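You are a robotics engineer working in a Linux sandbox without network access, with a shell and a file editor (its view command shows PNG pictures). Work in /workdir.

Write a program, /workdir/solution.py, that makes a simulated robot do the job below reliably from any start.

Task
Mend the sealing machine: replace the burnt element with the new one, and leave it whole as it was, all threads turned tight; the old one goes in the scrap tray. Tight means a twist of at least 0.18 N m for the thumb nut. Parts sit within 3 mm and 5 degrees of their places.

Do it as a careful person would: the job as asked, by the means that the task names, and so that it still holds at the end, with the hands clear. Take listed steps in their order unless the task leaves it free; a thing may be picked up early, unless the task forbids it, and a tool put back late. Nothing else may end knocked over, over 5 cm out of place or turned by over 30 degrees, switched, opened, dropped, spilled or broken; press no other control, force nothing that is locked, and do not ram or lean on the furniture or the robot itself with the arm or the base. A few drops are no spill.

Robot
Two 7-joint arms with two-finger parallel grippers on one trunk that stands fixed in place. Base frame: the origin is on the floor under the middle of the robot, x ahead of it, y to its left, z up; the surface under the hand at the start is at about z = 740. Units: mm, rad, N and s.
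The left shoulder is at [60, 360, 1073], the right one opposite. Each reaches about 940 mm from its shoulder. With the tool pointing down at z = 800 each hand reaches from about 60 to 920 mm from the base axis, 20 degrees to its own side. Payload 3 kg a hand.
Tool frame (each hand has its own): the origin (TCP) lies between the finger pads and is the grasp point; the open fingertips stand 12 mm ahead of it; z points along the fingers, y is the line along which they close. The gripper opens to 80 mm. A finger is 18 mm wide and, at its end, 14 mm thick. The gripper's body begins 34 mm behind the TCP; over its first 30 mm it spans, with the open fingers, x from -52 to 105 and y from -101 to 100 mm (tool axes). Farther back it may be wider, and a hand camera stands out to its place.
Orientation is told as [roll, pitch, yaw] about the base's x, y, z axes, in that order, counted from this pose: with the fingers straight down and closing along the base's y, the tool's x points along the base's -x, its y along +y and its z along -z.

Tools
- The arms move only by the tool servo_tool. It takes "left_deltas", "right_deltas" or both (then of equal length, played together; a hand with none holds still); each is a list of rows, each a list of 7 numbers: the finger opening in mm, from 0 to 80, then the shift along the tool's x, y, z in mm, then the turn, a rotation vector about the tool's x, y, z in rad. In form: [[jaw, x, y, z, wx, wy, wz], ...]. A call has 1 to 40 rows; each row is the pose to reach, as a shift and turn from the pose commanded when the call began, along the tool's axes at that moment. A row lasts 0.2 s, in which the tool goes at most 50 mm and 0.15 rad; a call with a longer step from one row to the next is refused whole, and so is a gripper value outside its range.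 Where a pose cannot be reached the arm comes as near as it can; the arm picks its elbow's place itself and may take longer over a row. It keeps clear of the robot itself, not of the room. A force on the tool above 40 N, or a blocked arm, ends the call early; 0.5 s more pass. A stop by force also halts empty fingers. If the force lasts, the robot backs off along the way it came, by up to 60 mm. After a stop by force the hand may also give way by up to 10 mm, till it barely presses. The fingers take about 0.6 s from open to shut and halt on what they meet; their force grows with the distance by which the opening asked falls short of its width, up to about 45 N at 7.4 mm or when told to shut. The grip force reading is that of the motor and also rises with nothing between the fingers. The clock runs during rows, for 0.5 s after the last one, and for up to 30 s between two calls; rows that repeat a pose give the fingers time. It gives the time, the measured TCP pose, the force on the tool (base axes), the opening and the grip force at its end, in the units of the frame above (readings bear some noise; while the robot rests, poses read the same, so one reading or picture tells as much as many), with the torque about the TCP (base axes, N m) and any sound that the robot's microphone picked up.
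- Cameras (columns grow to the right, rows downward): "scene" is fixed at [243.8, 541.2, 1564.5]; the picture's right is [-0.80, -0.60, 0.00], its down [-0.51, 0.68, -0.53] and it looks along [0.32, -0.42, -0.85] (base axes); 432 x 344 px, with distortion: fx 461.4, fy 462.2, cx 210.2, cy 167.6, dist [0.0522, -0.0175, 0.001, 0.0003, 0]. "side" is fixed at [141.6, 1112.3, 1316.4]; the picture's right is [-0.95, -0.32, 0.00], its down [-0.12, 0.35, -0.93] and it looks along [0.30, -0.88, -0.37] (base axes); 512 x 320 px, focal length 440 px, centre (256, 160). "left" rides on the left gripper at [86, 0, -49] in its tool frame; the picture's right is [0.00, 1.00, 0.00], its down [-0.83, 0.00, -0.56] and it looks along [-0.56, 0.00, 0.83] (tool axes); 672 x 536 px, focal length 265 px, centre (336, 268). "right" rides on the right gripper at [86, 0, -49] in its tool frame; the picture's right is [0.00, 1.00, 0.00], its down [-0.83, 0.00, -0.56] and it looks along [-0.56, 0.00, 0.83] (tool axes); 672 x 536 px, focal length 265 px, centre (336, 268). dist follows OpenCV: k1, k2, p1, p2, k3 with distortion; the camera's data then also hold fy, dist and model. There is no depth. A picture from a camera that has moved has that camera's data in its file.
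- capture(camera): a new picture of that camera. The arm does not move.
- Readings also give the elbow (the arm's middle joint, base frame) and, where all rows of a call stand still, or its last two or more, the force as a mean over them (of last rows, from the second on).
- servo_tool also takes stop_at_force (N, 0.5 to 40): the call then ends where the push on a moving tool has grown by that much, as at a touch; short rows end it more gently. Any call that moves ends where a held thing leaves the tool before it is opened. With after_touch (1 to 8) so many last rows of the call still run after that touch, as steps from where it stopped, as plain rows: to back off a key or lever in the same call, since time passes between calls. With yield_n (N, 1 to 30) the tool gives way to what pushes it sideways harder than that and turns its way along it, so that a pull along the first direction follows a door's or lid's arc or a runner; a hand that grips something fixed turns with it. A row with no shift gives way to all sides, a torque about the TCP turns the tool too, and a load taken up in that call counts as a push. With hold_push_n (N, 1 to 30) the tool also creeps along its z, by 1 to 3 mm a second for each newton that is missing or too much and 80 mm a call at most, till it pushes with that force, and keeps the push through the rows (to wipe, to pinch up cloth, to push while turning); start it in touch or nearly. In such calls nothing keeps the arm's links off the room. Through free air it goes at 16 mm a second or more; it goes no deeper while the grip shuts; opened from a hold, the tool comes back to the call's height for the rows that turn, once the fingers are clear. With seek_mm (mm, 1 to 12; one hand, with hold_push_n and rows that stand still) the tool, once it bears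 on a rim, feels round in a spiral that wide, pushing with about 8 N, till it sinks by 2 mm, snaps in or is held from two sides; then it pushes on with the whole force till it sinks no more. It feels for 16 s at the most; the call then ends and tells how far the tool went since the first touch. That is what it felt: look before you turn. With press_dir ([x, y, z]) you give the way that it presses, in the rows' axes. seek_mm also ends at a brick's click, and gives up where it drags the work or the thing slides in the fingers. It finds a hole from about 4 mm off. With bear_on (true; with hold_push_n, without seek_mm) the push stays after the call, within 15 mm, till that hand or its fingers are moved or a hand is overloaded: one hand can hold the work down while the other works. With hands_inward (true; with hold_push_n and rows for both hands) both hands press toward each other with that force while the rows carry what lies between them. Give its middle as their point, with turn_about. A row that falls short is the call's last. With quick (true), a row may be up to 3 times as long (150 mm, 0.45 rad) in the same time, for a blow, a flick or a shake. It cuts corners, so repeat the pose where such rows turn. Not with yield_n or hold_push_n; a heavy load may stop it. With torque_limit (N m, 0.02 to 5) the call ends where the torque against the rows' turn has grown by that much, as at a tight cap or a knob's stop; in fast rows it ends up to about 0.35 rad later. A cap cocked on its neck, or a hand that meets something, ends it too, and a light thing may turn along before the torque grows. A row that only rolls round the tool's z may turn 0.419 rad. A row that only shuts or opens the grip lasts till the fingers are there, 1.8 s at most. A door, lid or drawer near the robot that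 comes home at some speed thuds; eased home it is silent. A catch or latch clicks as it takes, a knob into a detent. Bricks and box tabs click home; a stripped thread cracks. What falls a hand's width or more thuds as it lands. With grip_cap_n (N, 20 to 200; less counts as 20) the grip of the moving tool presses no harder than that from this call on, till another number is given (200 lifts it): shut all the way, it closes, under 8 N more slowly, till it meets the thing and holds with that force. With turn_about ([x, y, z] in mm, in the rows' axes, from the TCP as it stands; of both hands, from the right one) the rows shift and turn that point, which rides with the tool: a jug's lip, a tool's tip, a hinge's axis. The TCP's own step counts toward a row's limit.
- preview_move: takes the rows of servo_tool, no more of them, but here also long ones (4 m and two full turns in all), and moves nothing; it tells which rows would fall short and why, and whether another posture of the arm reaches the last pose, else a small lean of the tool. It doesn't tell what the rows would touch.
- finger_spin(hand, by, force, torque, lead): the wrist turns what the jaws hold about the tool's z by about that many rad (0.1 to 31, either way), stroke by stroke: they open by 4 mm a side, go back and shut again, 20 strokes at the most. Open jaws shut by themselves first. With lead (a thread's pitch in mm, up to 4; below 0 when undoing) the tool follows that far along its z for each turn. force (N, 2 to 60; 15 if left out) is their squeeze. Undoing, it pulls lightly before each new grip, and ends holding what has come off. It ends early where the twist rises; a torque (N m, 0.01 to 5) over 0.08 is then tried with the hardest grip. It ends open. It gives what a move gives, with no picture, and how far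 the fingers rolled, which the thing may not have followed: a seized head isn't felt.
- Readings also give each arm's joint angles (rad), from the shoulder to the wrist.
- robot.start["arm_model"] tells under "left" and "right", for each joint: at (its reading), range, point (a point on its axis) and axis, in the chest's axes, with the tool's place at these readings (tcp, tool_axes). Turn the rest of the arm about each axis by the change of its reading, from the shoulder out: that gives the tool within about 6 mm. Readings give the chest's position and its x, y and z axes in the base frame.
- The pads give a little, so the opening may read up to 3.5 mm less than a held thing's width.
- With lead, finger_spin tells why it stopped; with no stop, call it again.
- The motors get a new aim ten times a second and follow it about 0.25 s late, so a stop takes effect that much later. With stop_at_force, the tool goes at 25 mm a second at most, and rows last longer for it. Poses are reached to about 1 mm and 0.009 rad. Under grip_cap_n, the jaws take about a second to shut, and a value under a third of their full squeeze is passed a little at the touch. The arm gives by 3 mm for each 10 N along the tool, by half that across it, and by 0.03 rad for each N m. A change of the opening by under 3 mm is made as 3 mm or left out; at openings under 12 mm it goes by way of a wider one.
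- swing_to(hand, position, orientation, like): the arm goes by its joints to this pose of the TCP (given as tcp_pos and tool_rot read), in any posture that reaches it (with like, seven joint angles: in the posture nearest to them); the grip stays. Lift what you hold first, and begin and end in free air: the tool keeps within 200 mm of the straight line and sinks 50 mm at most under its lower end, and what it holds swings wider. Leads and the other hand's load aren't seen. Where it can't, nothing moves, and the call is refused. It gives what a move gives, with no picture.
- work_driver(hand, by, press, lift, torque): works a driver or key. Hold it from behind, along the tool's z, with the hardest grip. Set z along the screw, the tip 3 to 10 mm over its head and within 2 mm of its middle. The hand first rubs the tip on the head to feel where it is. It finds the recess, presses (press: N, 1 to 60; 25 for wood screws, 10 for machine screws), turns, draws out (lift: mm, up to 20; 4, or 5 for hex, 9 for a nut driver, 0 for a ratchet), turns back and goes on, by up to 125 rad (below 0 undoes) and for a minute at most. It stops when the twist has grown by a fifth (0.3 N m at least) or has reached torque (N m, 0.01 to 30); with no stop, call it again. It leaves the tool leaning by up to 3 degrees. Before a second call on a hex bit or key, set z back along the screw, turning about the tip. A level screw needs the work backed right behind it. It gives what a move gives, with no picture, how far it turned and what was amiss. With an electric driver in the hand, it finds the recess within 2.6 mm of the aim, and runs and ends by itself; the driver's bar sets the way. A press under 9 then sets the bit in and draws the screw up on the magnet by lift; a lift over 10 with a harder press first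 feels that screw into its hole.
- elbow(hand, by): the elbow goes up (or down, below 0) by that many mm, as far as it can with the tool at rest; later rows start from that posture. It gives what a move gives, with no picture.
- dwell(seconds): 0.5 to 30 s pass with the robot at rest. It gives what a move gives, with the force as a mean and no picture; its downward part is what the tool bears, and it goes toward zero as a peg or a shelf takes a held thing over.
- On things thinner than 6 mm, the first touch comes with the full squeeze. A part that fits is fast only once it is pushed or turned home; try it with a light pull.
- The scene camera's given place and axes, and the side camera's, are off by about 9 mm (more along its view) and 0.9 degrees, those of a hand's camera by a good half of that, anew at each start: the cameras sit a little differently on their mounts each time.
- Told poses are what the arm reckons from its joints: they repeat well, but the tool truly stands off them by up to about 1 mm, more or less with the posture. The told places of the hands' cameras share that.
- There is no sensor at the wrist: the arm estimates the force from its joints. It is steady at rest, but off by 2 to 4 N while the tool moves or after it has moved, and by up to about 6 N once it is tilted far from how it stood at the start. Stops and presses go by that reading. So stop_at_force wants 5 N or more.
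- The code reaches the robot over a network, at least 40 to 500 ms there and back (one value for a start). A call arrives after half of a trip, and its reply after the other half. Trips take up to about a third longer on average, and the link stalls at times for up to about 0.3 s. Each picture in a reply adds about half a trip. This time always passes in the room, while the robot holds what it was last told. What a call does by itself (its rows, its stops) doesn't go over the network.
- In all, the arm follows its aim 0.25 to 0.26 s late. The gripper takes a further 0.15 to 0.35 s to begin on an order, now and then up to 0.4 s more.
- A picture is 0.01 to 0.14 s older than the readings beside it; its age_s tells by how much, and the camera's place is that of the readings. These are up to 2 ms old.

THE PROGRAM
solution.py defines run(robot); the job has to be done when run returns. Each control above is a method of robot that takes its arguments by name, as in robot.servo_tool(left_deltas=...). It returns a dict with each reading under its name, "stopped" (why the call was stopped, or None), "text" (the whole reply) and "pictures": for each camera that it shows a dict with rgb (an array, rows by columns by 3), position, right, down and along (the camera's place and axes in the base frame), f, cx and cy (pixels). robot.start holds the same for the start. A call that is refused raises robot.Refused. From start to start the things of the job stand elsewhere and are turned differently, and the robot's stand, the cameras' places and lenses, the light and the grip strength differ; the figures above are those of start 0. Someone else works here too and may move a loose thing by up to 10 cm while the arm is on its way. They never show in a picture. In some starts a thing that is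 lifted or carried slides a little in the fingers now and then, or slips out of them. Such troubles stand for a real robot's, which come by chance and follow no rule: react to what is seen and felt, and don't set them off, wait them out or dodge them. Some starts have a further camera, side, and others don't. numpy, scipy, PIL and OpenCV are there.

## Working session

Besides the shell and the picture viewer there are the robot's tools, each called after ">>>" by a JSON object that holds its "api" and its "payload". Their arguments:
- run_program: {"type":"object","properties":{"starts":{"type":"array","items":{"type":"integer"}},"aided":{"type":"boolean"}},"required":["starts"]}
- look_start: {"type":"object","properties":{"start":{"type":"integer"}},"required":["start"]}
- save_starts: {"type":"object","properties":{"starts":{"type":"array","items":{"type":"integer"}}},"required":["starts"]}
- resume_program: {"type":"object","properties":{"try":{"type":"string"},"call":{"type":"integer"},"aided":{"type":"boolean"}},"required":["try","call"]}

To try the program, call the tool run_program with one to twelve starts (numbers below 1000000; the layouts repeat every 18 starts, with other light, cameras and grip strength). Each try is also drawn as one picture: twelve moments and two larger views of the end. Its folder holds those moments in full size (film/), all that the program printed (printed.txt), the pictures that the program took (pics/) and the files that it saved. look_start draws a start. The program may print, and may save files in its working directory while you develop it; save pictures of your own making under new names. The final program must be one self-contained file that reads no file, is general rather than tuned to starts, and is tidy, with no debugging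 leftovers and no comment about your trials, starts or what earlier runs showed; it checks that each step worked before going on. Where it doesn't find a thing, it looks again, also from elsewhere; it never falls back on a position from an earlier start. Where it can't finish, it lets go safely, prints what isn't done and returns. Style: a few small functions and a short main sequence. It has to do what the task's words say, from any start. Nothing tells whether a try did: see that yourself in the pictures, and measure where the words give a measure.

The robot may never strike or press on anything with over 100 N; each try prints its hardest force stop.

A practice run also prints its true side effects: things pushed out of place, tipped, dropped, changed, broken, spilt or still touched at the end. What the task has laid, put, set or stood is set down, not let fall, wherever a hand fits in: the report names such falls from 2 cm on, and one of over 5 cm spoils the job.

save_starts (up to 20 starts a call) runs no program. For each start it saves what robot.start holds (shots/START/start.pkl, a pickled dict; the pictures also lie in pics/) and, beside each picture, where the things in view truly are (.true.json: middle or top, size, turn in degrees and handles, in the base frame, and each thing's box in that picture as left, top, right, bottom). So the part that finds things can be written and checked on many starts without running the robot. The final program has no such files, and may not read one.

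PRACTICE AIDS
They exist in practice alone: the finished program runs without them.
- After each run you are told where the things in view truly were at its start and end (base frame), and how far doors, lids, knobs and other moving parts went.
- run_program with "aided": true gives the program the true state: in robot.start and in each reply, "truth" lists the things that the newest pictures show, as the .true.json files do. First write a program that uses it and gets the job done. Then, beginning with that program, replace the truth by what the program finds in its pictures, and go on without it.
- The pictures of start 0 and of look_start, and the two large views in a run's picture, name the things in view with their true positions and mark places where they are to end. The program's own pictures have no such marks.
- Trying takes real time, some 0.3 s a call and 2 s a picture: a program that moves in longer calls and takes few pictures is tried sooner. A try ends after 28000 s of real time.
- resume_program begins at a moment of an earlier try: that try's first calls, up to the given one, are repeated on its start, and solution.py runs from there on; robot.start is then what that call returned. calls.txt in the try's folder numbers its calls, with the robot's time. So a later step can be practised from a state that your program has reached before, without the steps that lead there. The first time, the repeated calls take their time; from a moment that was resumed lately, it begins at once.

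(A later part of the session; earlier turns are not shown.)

>>> {"api": "run_program", "payload": {"starts": [178,179,180,181,182,183,184,185,186,187,188,189]}}

```text
start 178: the program ran to its end; ended at 1558 s after 576 calls; force stops 0; side effects: none; picture: runs/068_start178/film.png
truly, at the start (base frame, mm): sealing machine middle [626.0, 4.0, 795.0], turned -138.0 degrees; new element middle [648.0, 341.0, 760.0], turned -18.0 degrees; tape cover middle [645.0, 12.0, 804.0], turned -138.0 degrees; clamp frame middle [645.0, 12.0, 805.0], turned -138.0 degrees; press arm middle [635.0, 4.0, 834.0], turned -138.0 degrees; thumb nut middle [732.0, 90.0, 809.0], turned -138.0 degrees; thumb nut middle [558.0, -65.0, 809.0], turned -138.0 degrees; burnt element middle [645.0, 12.0, 802.0], turned -138.0 degrees; scrap tray top [620.0, -250.0, 744.0], turned 103.0 degrees; scrap tray middle [620.0, -250.0, 752.0], turned -77.0 degrees; spares rest middle [648.0, 341.0, 748.0], turned -108.0 degrees; leaflet middle [909.0, 153.0, 873.0], turned -92.0 degrees
truly, at the end (base frame, mm): sealing machine middle [627.0, 3.0, 795.0], turned -138.0 degrees; new element middle [646.0, 12.0, 802.0], turned -138.0 degrees; tape cover middle [647.0, 12.0, 804.0], turned -138.0 degrees; clamp frame middle [647.0, 12.0, 805.0], turned -138.0 degrees; press arm middle [636.0, 4.0, 834.0], turned -138.0 degrees; thumb nut middle [733.0, 90.0, 809.0], turned -11.0 degrees; thumb nut middle [558.0, -66.0, 808.0], turned -79.0 degrees; burnt element middle [620.0, -251.0, 748.0], turned -167.0 degrees; scrap tray top [620.0, -250.0, 744.0], turned 103.0 degrees; scrap tray middle [620.0, -250.0, 752.0], turned -77.0 degrees; spares rest middle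 [648.0, 341.0, 748.0], turned -108.0 degrees

start 179: the program ran to its end; ended at 1660 s after 591 calls; force stops 0; side effects: none; picture: runs/068_start179/film.png
truly, at the start (base frame, mm): sealing machine middle [469.0, -8.0, 795.0], turned -101.0 degrees; new element middle [479.0, 366.0, 760.0], turned -13.0 degrees; tape cover middle [479.0, 10.0, 804.0], turned -101.0 degrees; clamp frame middle [479.0, 10.0, 805.0], turned -101.0 degrees; press arm middle [477.0, -3.0, 834.0], turned -101.0 degrees; thumb nut middle [502.0, 125.0, 809.0], turned -101.0 degrees; thumb nut middle [456.0, -105.0, 809.0], turned -101.0 degrees; burnt element middle [479.0, 10.0, 802.0], turned -101.0 degrees; scrap tray top [548.0, -251.0, 744.0], turned 90.0 degrees; spares rest middle [479.0, 366.0, 748.0], turned -103.0 degrees; scrap tray middle [548.0, -251.0, 752.0], turned -90.0 degrees; leaflet middle [810.0, 44.0, 873.0], turned -74.0 degrees
truly, at the end (base frame, mm): sealing machine middle [469.0, -8.0, 795.0], turned -102.0 degrees; new element middle [479.0, 9.0, 802.0], turned -102.0 degrees; tape cover middle [479.0, 9.0, 804.0], turned -102.0 degrees; clamp frame middle [480.0, 10.0, 805.0], turned -102.0 degrees; press arm middle [477.0, -3.0, 834.0], turned -102.0 degrees; thumb nut middle [503.0, 125.0, 809.0], turned 21.0 degrees; thumb nut middle [455.0, -104.0, 808.0], turned -43.0 degrees; burnt element middle [558.0, -252.0, 748.0], turned 180.0 degrees; scrap tray top [548.0, -251.0, 744.0], turned 90.0 degrees; spares rest middle [479.0, 366.0, 748.0], turned -103.0 degrees; scrap tray middle [548.0, -251.0, 752.0], turned -90.0 degrees

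start 180: the program ran to its end; ended at 1618 s after 612 calls; force stops 0; side effects: none; picture: runs/068_start180/film.png
truly, at the start (base frame, mm): sealing machine middle [559.0, 18.0, 795.0], turned -116.0 degrees; new element middle [471.0, 330.0, 760.0], turned -15.0 degrees; tape cover middle [574.0, 33.0, 804.0], turned -116.0 degrees; clamp frame middle [574.0, 33.0, 805.0], turned -116.0 degrees; press arm middle [568.0, 22.0, 834.0], turned -117.0 degrees; thumb nut middle [626.0, 138.0, 809.0], turned -116.0 degrees; thumb nut middle [522.0, -71.0, 809.0], turned -116.0 degrees; burnt element middle [574.0, 33.0, 802.0], turned -116.0 degrees; scrap tray top [545.0, -249.0, 744.0], turned 90.0 degrees; spares rest middle [471.0, 330.0, 748.0], turned -105.0 degrees; scrap tray middle [545.0, -249.0, 752.0], turned -90.0 degrees; leaflet middle [834.0, 22.0, 873.0], turned -89.0 degrees
truly, at the end (base frame, mm): sealing machine middle [559.0, 19.0, 795.0], turned -117.0 degrees; new element middle [574.0, 34.0, 802.0], turned -117.0 degrees; tape cover middle [574.0, 34.0, 804.0], turned -117.0 degrees; clamp frame middle [574.0, 35.0, 805.0], turned -117.0 degrees; press arm middle [567.0, 22.0, 834.0], turned -117.0 degrees; thumb nut middle [626.0, 139.0, 809.0], turned 20.0 degrees; thumb nut middle [520.0, -70.0, 808.0], turned -115.0 degrees; burnt element middle [544.0, -249.0, 748.0], turned -180.0 degrees; scrap tray top [545.0, -249.0, 744.0], turned 90.0 degrees; spares rest middle [471.0, 330.0, 748.0], turned -105.0 degrees; scrap tray middle [545.0, -249.0, 752.0], turned -90.0 degrees

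start 181: the program ran to its end; ended at 1928 s after 680 calls; force stops 0; side effects: none; picture: runs/068_start181/film.png
truly, at the start (base frame, mm): sealing machine middle [467.0, -80.0, 795.0], turned -66.0 degrees; new element middle [506.0, 235.0, 760.0], turned -3.0 degrees; tape cover middle [464.0, -59.0, 804.0], turned -66.0 degrees; clamp frame middle [464.0, -59.0, 805.0], turned -66.0 degrees; press arm middle [469.0, -71.0, 834.0], turned -66.0 degrees; thumb nut middle [416.0, 48.0, 809.0], turned -66.0 degrees; thumb nut middle [512.0, -166.0, 809.0], turned -66.0 degrees; burnt element middle [464.0, -59.0, 802.0], turned -66.0 degrees; scrap tray top [544.0, -316.0, 744.0], turned 90.0 degrees; scrap tray middle [544.0, -316.0, 752.0], turned -90.0 degrees; spares rest middle [506.0, 235.0, 748.0], turned -93.0 degrees
truly, at the end (base frame, mm): sealing machine middle [467.0, -79.0, 795.0], turned -66.0 degrees; new element middle [465.0, -58.0, 802.0], turned 114.0 degrees; tape cover middle [465.0, -58.0, 804.0], turned -66.0 degrees; clamp frame middle [465.0, -57.0, 805.0], turned -66.0 degrees; press arm middle [470.0, -70.0, 834.0], turned -66.0 degrees; thumb nut middle [417.0, 49.0, 809.0], turned 59.0 degrees; thumb nut middle [512.0, -165.0, 808.0], turned -11.0 degrees; burnt element middle [556.0, -317.0, 748.0], turned 180.0 degrees; scrap tray top [544.0, -316.0, 744.0], turned 90.0 degrees; scrap tray middle [544.0, -316.0, 752.0], turned -90.0 degrees; spares rest middle [506.0, 235.0, 748.0], turned -93.0 degrees
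Trying again: the press arm is not where it was.
Trying again: the press arm is not where it was.

start 182: the program ran to its end; ended at 1546 s after 584 calls; force stops 0; side effects: none; picture: runs/068_start182/film.png
truly, at the start (base frame, mm): sealing machine middle [572.0, 37.0, 795.0], turned -122.0 degrees; new element middle [579.0, 363.0, 760.0], turned 27.0 degrees; tape cover middle [587.0, 51.0, 804.0], turned -122.0 degrees; clamp frame middle [587.0, 51.0, 805.0], turned -122.0 degrees; press arm middle [581.0, 40.0, 834.0], turned -122.0 degrees; thumb nut middle [649.0, 150.0, 809.0], turned -122.0 degrees; thumb nut middle [526.0, -48.0, 809.0], turned -122.0 degrees; burnt element middle [587.0, 51.0, 802.0], turned -122.0 degrees; scrap tray top [656.0, -251.0, 744.0], turned 87.0 degrees; scrap tray middle [656.0, -251.0, 752.0], turned -93.0 degrees; spares rest middle [579.0, 363.0, 748.0], turned -63.0 degrees
truly, at the end (base frame, mm): sealing machine middle [571.0, 37.0, 795.0], turned -122.0 degrees; new element middle [588.0, 51.0, 802.0], turned -122.0 degrees; tape cover middle [588.0, 50.0, 804.0], turned -122.0 degrees; clamp frame middle [588.0, 51.0, 805.0], turned -122.0 degrees; press arm middle [580.0, 39.0, 834.0], turned -122.0 degrees; thumb nut middle [649.0, 150.0, 809.0], turned -59.0 degrees; thumb nut middle [524.0, -48.0, 808.0], turned -64.0 degrees; burnt element middle [655.0, -252.0, 748.0], turned 177.0 degrees; scrap tray top [656.0, -251.0, 744.0], turned 87.0 degrees; spares rest middle [579.0, 363.0, 748.0], turned -63.0 degrees

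start 183: the program ran to its end; ended at 1647 s after 571 calls; force stops 0; side effects: none; picture: runs/068_start183/film.png
truly, at the start (base frame, mm): sealing machine middle [601.0, 2.0, 795.0], turned -99.0 degrees; new element middle [547.0, 340.0, 760.0], turned 4.0 degrees; tape cover middle [610.0, 21.0, 804.0], turned -99.0 degrees; clamp frame middle [610.0, 21.0, 805.0], turned -99.0 degrees; press arm middle [608.0, 8.0, 834.0], turned -99.0 degrees; thumb nut middle [628.0, 137.0, 809.0], turned -99.0 degrees; thumb nut middle [592.0, -95.0, 809.0], turned -99.0 degrees; burnt element middle [610.0, 21.0, 802.0], turned -99.0 degrees; scrap tray top [542.0, -248.0, 744.0], turned 88.0 degrees; scrap tray middle [542.0, -248.0, 752.0], turned -92.0 degrees; leaflet middle [823.0, 44.0, 873.0], turned -84.0 degrees; spares rest middle [547.0, 340.0, 748.0], turned -86.0 degrees
truly, at the end (base frame, mm): sealing machine middle [600.0, 3.0, 795.0], turned -99.0 degrees; new element middle [610.0, 21.0, 802.0], turned -99.0 degrees; tape cover middle [610.0, 20.0, 804.0], turned -99.0 degrees; clamp frame middle [611.0, 22.0, 805.0], turned -99.0 degrees; press arm middle [608.0, 9.0, 834.0], turned -99.0 degrees; thumb nut middle [629.0, 137.0, 809.0], turned 27.0 degrees; thumb nut middle [590.0, -94.0, 808.0], turned -34.0 degrees; burnt element middle [531.0, -248.0, 748.0], turned -2.0 degrees; scrap tray top [542.0, -248.0, 744.0], turned 88.0 degrees; spares rest middle [547.0, 340.0, 748.0], turned -86.0 degrees; scrap tray middle [542.0, -248.0, 752.0], turned -92.0 degrees

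start 184: the program ran to its end; ended at 1647 s after 656 calls; force stops 0; side effects: none; picture: runs/068_start184/film.png
truly, at the start (base frame, mm): sealing machine middle [648.0, 54.0, 795.0], turned -133.0 degrees; new element middle [670.0, 373.0, 760.0], turned -21.0 degrees; tape cover middle [666.0, 65.0, 804.0], turned -133.0 degrees; clamp frame middle [666.0, 65.0, 805.0], turned -133.0 degrees; press arm middle [657.0, 55.0, 834.0], turned -133.0 degrees; thumb nut middle [746.0, 151.0, 809.0], turned -133.0 degrees; thumb nut middle [587.0, -21.0, 809.0], turned -133.0 degrees; burnt element middle [666.0, 65.0, 802.0], turned -133.0 degrees; scrap tray top [650.0, -236.0, 744.0], turned 78.0 degrees; spares rest middle [670.0, 373.0, 748.0], turned -111.0 degrees; scrap tray middle [650.0, -236.0, 752.0], turned -102.0 degrees; leaflet middle [922.0, 112.0, 873.0], turned -86.0 degrees
truly, at the end (base frame, mm): sealing machine middle [650.0, 55.0, 795.0], turned -133.0 degrees; new element middle [669.0, 65.0, 802.0], turned -133.0 degrees; tape cover middle [669.0, 65.0, 804.0], turned -133.0 degrees; clamp frame middle [669.0, 65.0, 805.0], turned -133.0 degrees; press arm middle [659.0, 56.0, 834.0], turned -133.0 degrees; thumb nut middle [748.0, 151.0, 809.0], turned 42.0 degrees; thumb nut middle [588.0, -20.0, 808.0], turned -81.0 degrees; burnt element middle [648.0, -237.0, 748.0], turned 168.0 degrees; scrap tray top [650.0, -236.0, 744.0], turned 78.0 degrees
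Trying again: the thumb nut is not where it was.
Trying again: the thumb nut is not where it was.

start 185: the program ran to its end; ended at 1898 s after 684 calls; force stops 2, the hardest at 40 N; side effects: none; picture: runs/068_start185/film.png
truly, at the start (base frame, mm): sealing machine middle [416.0, 94.0, 795.0], turned -98.0 degrees; new element middle [379.0, 352.0, 760.0], turned -20.0 degrees; tape cover middle [424.0, 113.0, 804.0], turned -98.0 degrees; clamp frame middle [424.0, 113.0, 805.0], turned -98.0 degrees; press arm middle [423.0, 101.0, 834.0], turned -98.0 degrees; thumb nut middle [440.0, 229.0, 809.0], turned -98.0 degrees; thumb nut middle [408.0, -2.0, 809.0], turned -98.0 degrees; burnt element middle [424.0, 113.0, 802.0], turned -98.0 degrees; scrap tray top [450.0, -226.0, 744.0], turned 67.0 degrees; scrap tray middle [450.0, -226.0, 752.0], turned -113.0 degrees; spares rest middle [379.0, 352.0, 748.0], turned -110.0 degrees; leaflet middle [723.0, 24.0, 873.0], turned -85.0 degrees; tea towel middle [574.0, 620.0, 763.0], its own corners [[636.0, 722.0, 774.0], [522.0, 703.0, 741.0], [567.0, 572.0, 798.0], [670.0, 556.0, 745.0]], 26% lying open
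truly, at the end (base frame, mm): sealing machine middle [415.0, 94.0, 795.0], turned -98.0 degrees; new element middle [425.0, 113.0, 802.0], turned 82.0 degrees; tape cover middle [425.0, 113.0, 804.0], turned -98.0 degrees; clamp frame middle [425.0, 114.0, 805.0], turned -98.0 degrees; press arm middle [423.0, 100.0, 834.0], turned -98.0 degrees; thumb nut middle [440.0, 229.0, 809.0], turned 74.0 degrees; thumb nut middle [408.0, -2.0, 808.0], turned -42.0 degrees; burnt element middle [449.0, -227.0, 748.0], turned 157.0 degrees; scrap tray top [450.0, -226.0, 744.0], turned 67.0 degrees; spares rest middle [378.0, 351.0, 748.0], turned -110.0 degrees; scrap tray middle [450.0, -226.0, 752.0], turned -113.0 degrees
Trying again: a part slipped out of the left hand.
Trying again: the fingers cannot get at the thumb nut.

start 186: the program ran to its end; ended at 1688 s after 627 calls; force stops 0; side effects: none; picture: runs/068_start186/film.png
truly, at the start (base frame, mm): sealing machine middle [585.0, -12.0, 795.0], turned -109.0 degrees; new element middle [599.0, 244.0, 760.0], turned -8.0 degrees; tape cover middle [597.0, 5.0, 804.0], turned -109.0 degrees; clamp frame middle [597.0, 5.0, 805.0], turned -109.0 degrees; press arm middle [593.0, -8.0, 834.0], turned -109.0 degrees; thumb nut middle [636.0, 115.0, 809.0], turned -109.0 degrees; thumb nut middle [558.0, -106.0, 809.0], turned -109.0 degrees; burnt element middle [597.0, 5.0, 802.0], turned -109.0 degrees; scrap tray top [552.0, -324.0, 744.0], turned 104.0 degrees; scrap tray middle [552.0, -324.0, 752.0], turned -76.0 degrees; spares rest middle [599.0, 244.0, 748.0], turned -98.0 degrees; leaflet middle [845.0, -84.0, 873.0], turned -85.0 degrees
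truly, at the end (base frame, mm): sealing machine middle [585.0, -12.0, 795.0], turned -110.0 degrees; new element middle [597.0, 4.0, 802.0], turned 70.0 degrees; tape cover middle [598.0, 4.0, 804.0], turned -110.0 degrees; clamp frame middle [598.0, 4.0, 805.0], turned -110.0 degrees; press arm middle [592.0, -8.0, 834.0], turned -110.0 degrees; thumb nut middle [636.0, 115.0, 809.0], turned 14.0 degrees; thumb nut middle [558.0, -106.0, 808.0], turned -28.0 degrees; burnt element middle [554.0, -325.0, 748.0], turned -166.0 degrees; scrap tray top [552.0, -324.0, 744.0], turned 104.0 degrees; scrap tray middle [552.0, -324.0, 752.0], turned -76.0 degrees; spares rest middle [599.0, 244.0, 748.0], turned -98.0 degrees

start 187: the program ran to its end; ended at 1524 s after 593 calls; force stops 0; side effects: none; picture: runs/068_start187/film.png
truly, at the start (base frame, mm): sealing machine middle [548.0, 14.0, 795.0], turned -115.0 degrees; new element middle [541.0, 327.0, 760.0], turned -4.0 degrees; tape cover middle [562.0, 30.0, 804.0], turned -115.0 degrees; clamp frame middle [562.0, 30.0, 805.0], turned -115.0 degrees; press arm middle [557.0, 18.0, 834.0], turned -115.0 degrees; thumb nut middle [612.0, 136.0, 809.0], turned -115.0 degrees; thumb nut middle [513.0, -76.0, 809.0], turned -115.0 degrees; burnt element middle [562.0, 30.0, 802.0], turned -115.0 degrees; scrap tray top [512.0, -224.0, 744.0], turned 89.0 degrees; leaflet middle [806.0, 80.0, 873.0], turned -88.0 degrees; spares rest middle [541.0, 327.0, 748.0], turned -94.0 degrees; scrap tray middle [512.0, -224.0, 752.0], turned -91.0 degrees
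truly, at the end (base frame, mm): sealing machine middle [547.0, 15.0, 795.0], turned -115.0 degrees; new element middle [561.0, 30.0, 802.0], turned -115.0 degrees; tape cover middle [562.0, 29.0, 804.0], turned -115.0 degrees; clamp frame middle [562.0, 30.0, 805.0], turned -115.0 degrees; press arm middle [556.0, 18.0, 834.0], turned -115.0 degrees; thumb nut middle [611.0, 136.0, 809.0], turned 16.0 degrees; thumb nut middle [511.0, -76.0, 808.0], turned -131.0 degrees; burnt element middle [523.0, -226.0, 748.0], turned 179.0 degrees; scrap tray top [512.0, -224.0, 744.0], turned 89.0 degrees; spares rest middle [541.0, 327.0, 748.0], turned -94.0 degrees; scrap tray middle [512.0, -224.0, 752.0], turned -91.0 degrees

start 188: the program ran to its end; ended at 1521 s after 600 calls; force stops 0; side effects: none; picture: runs/068_start188/film.png
truly, at the start (base frame, mm): sealing machine middle [471.0, 30.0, 795.0], turned -122.0 degrees; new element middle [564.0, 287.0, 760.0], turned 7.0 degrees; tape cover middle [486.0, 44.0, 804.0], turned -122.0 degrees; clamp frame middle [486.0, 44.0, 805.0], turned -122.0 degrees; press arm middle [479.0, 33.0, 834.0], turned -122.0 degrees; thumb nut middle [548.0, 143.0, 809.0], turned -122.0 degrees; thumb nut middle [424.0, -55.0, 809.0], turned -122.0 degrees; burnt element middle [486.0, 44.0, 802.0], turned -122.0 degrees; scrap tray top [511.0, -275.0, 744.0], turned 60.0 degrees; scrap tray middle [511.0, -275.0, 752.0], turned -120.0 degrees; spares rest middle [564.0, 287.0, 748.0], turned -83.0 degrees; leaflet middle [825.0, 89.0, 873.0], turned -91.0 degrees
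truly, at the end (base frame, mm): sealing machine middle [470.0, 30.0, 795.0], turned -122.0 degrees; new element middle [486.0, 44.0, 802.0], turned -122.0 degrees; tape cover middle [487.0, 44.0, 804.0], turned -122.0 degrees; clamp frame middle [487.0, 44.0, 805.0], turned -122.0 degrees; press arm middle [479.0, 33.0, 834.0], turned -122.0 degrees; thumb nut middle [548.0, 143.0, 809.0], turned -60.0 degrees; thumb nut middle [423.0, -55.0, 808.0], turned -70.0 degrees; burnt element middle [508.0, -275.0, 748.0], turned 150.0 degrees; scrap tray top [511.0, -275.0, 744.0], turned 60.0 degrees; scrap tray middle [511.0, -275.0, 752.0], turned -120.0 degrees; spares rest middle [564.0, 287.0, 748.0], turned -83.0 degrees

start 189: the program ran to its end; ended at 1674 s after 664 calls; force stops 0; side effects: none; picture: runs/068_start189/film.png
truly, at the start (base frame, mm): sealing machine middle [354.0, 21.0, 795.0], turned -90.0 degrees; new element middle [391.0, 347.0, 760.0], turned -17.0 degrees; tape cover middle [360.0, 41.0, 804.0], turned -90.0 degrees; clamp frame middle [360.0, 41.0, 805.0], turned -90.0 degrees; press arm middle [360.0, 28.0, 834.0], turned -90.0 degrees; thumb nut middle [360.0, 158.0, 809.0], turned -90.0 degrees; scrap tray top [440.0, -237.0, 744.0], turned 95.0 degrees; leaflet middle [738.0, 32.0, 873.0], turned -79.0 degrees; scrap tray middle [440.0, -237.0, 752.0], turned -85.0 degrees; spares rest middle [391.0, 347.0, 748.0], turned -107.0 degrees
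truly, at the end (base frame, mm): sealing machine middle [353.0, 20.0, 795.0], turned -91.0 degrees; new element middle [360.0, 40.0, 802.0], turned -91.0 degrees; tape cover middle [361.0, 40.0, 804.0], turned -91.0 degrees; clamp frame middle [361.0, 41.0, 805.0], turned -91.0 degrees; press arm middle [359.0, 27.0, 834.0], turned -91.0 degrees; thumb nut middle [362.0, 157.0, 809.0], turned 30.0 degrees; thumb nut middle [358.0, -77.0, 808.0], turned -46.0 degrees; burnt element middle [437.0, -238.0, 748.0], turned -175.0 degrees; scrap tray top [440.0, -237.0, 744.0], turned 95.0 degrees; spares rest middle [391.0, 347.0, 748.0], turned -107.0 degrees; scrap tray middle [440.0, -237.0, 752.0], turned -85.0 degrees
Trying again: a part slipped out of the left hand.
```

```bash
cd /workdir; cmp solution.py runs/068_start185/solution.py && echo same-file; grep -n -i "force\|stop" runs/068_start185/calls.txt | head; grep -n dwell runs/068_start185/calls.txt runs/068_start189/calls.txt; grep -c "" solution.py; grep -n -i "open(\|pickle\|truth\|trial\b\|start 1\|debug" solution.py
```

```text
same-file
runs/068_start185/calls.txt:138:138 513.2 s dwell
runs/068_start189/calls.txt:280:280 733.2 s dwell
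1466
```

View /workdir/runs/068_start185/film.png

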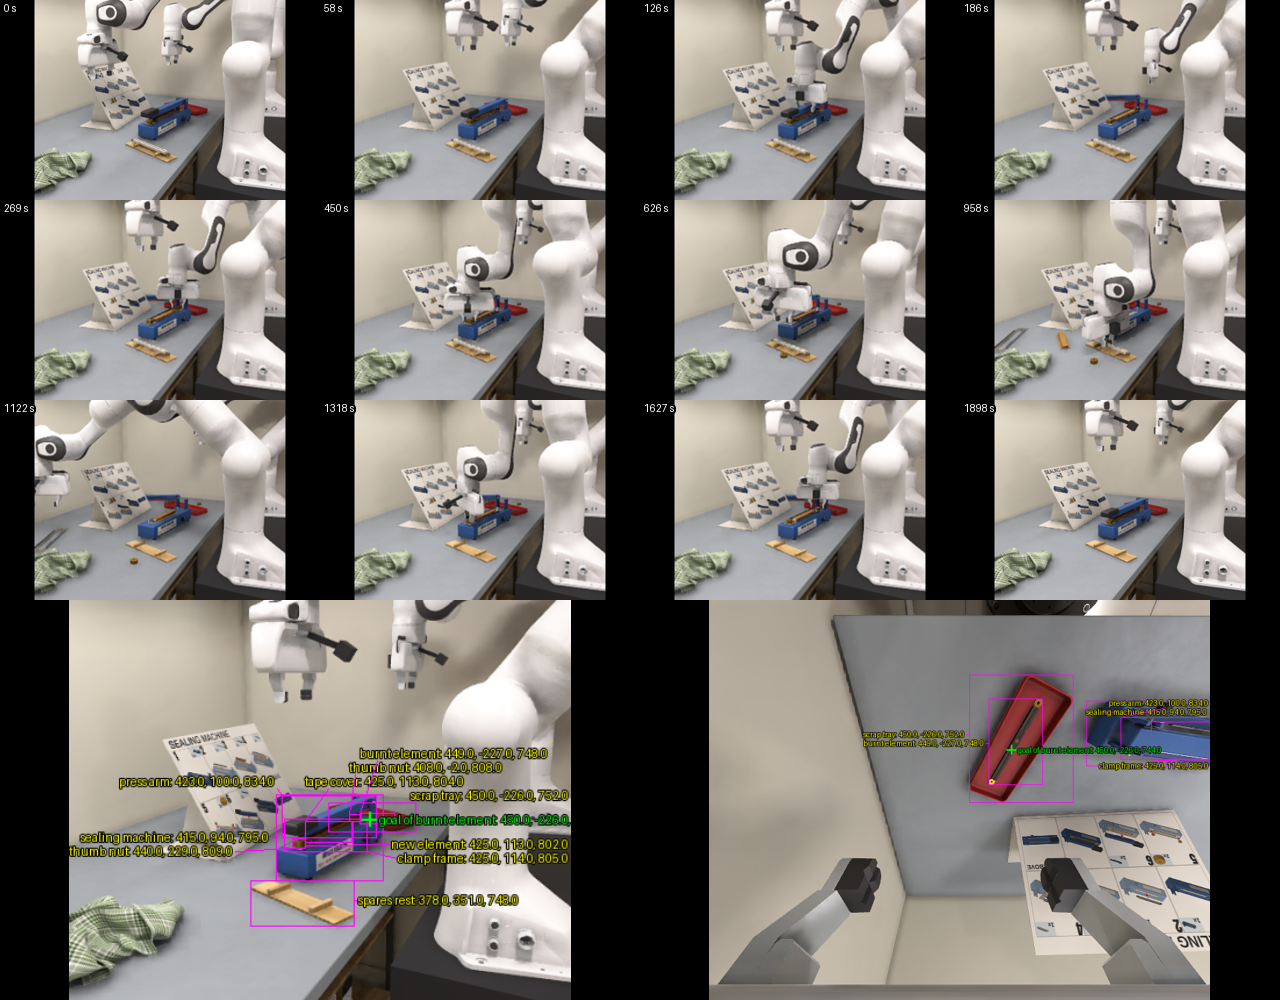

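View /workdir/runs/068_start189/film.png

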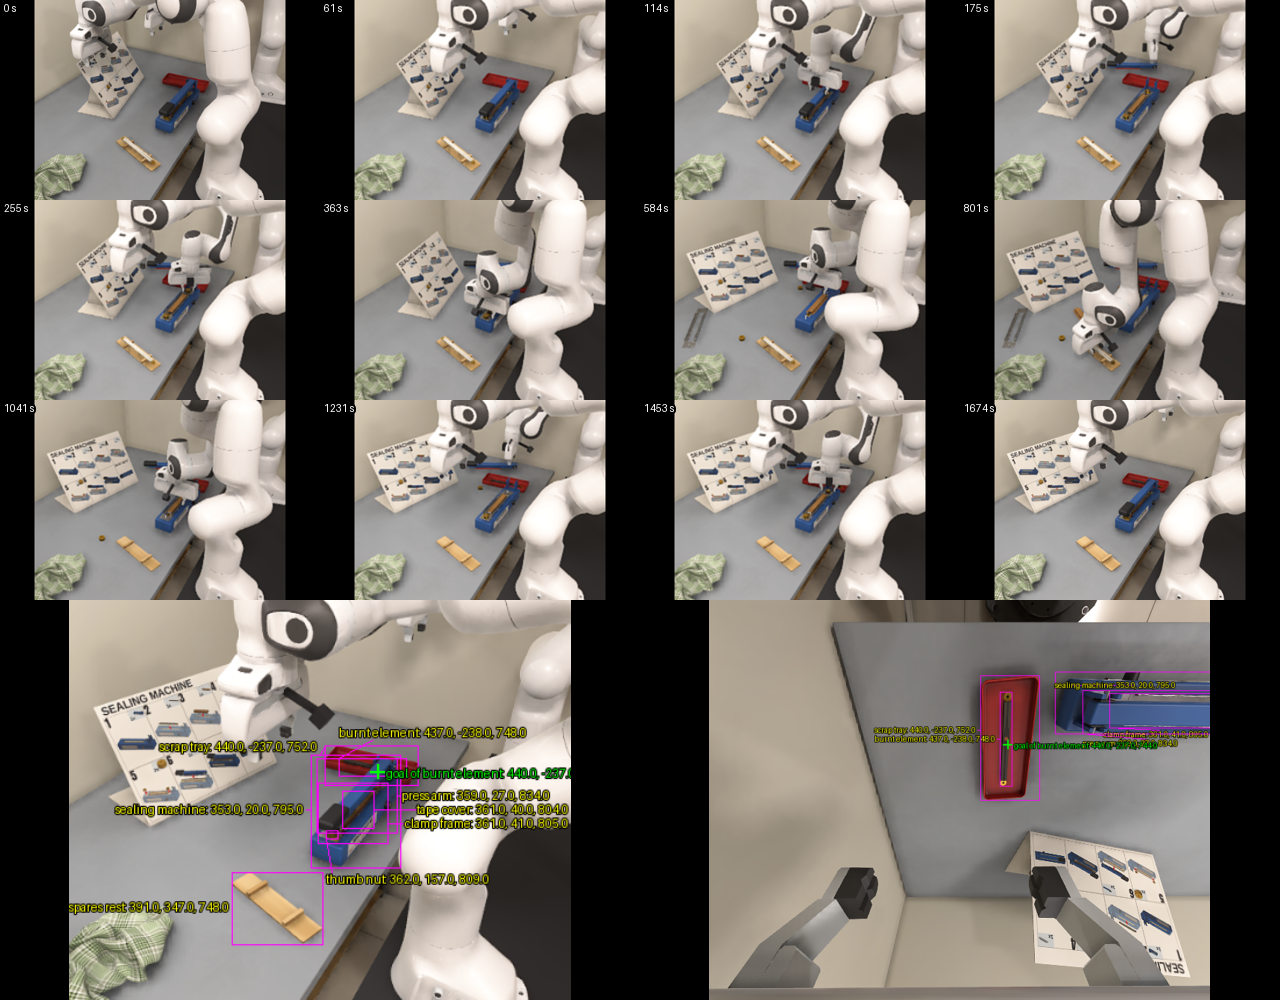

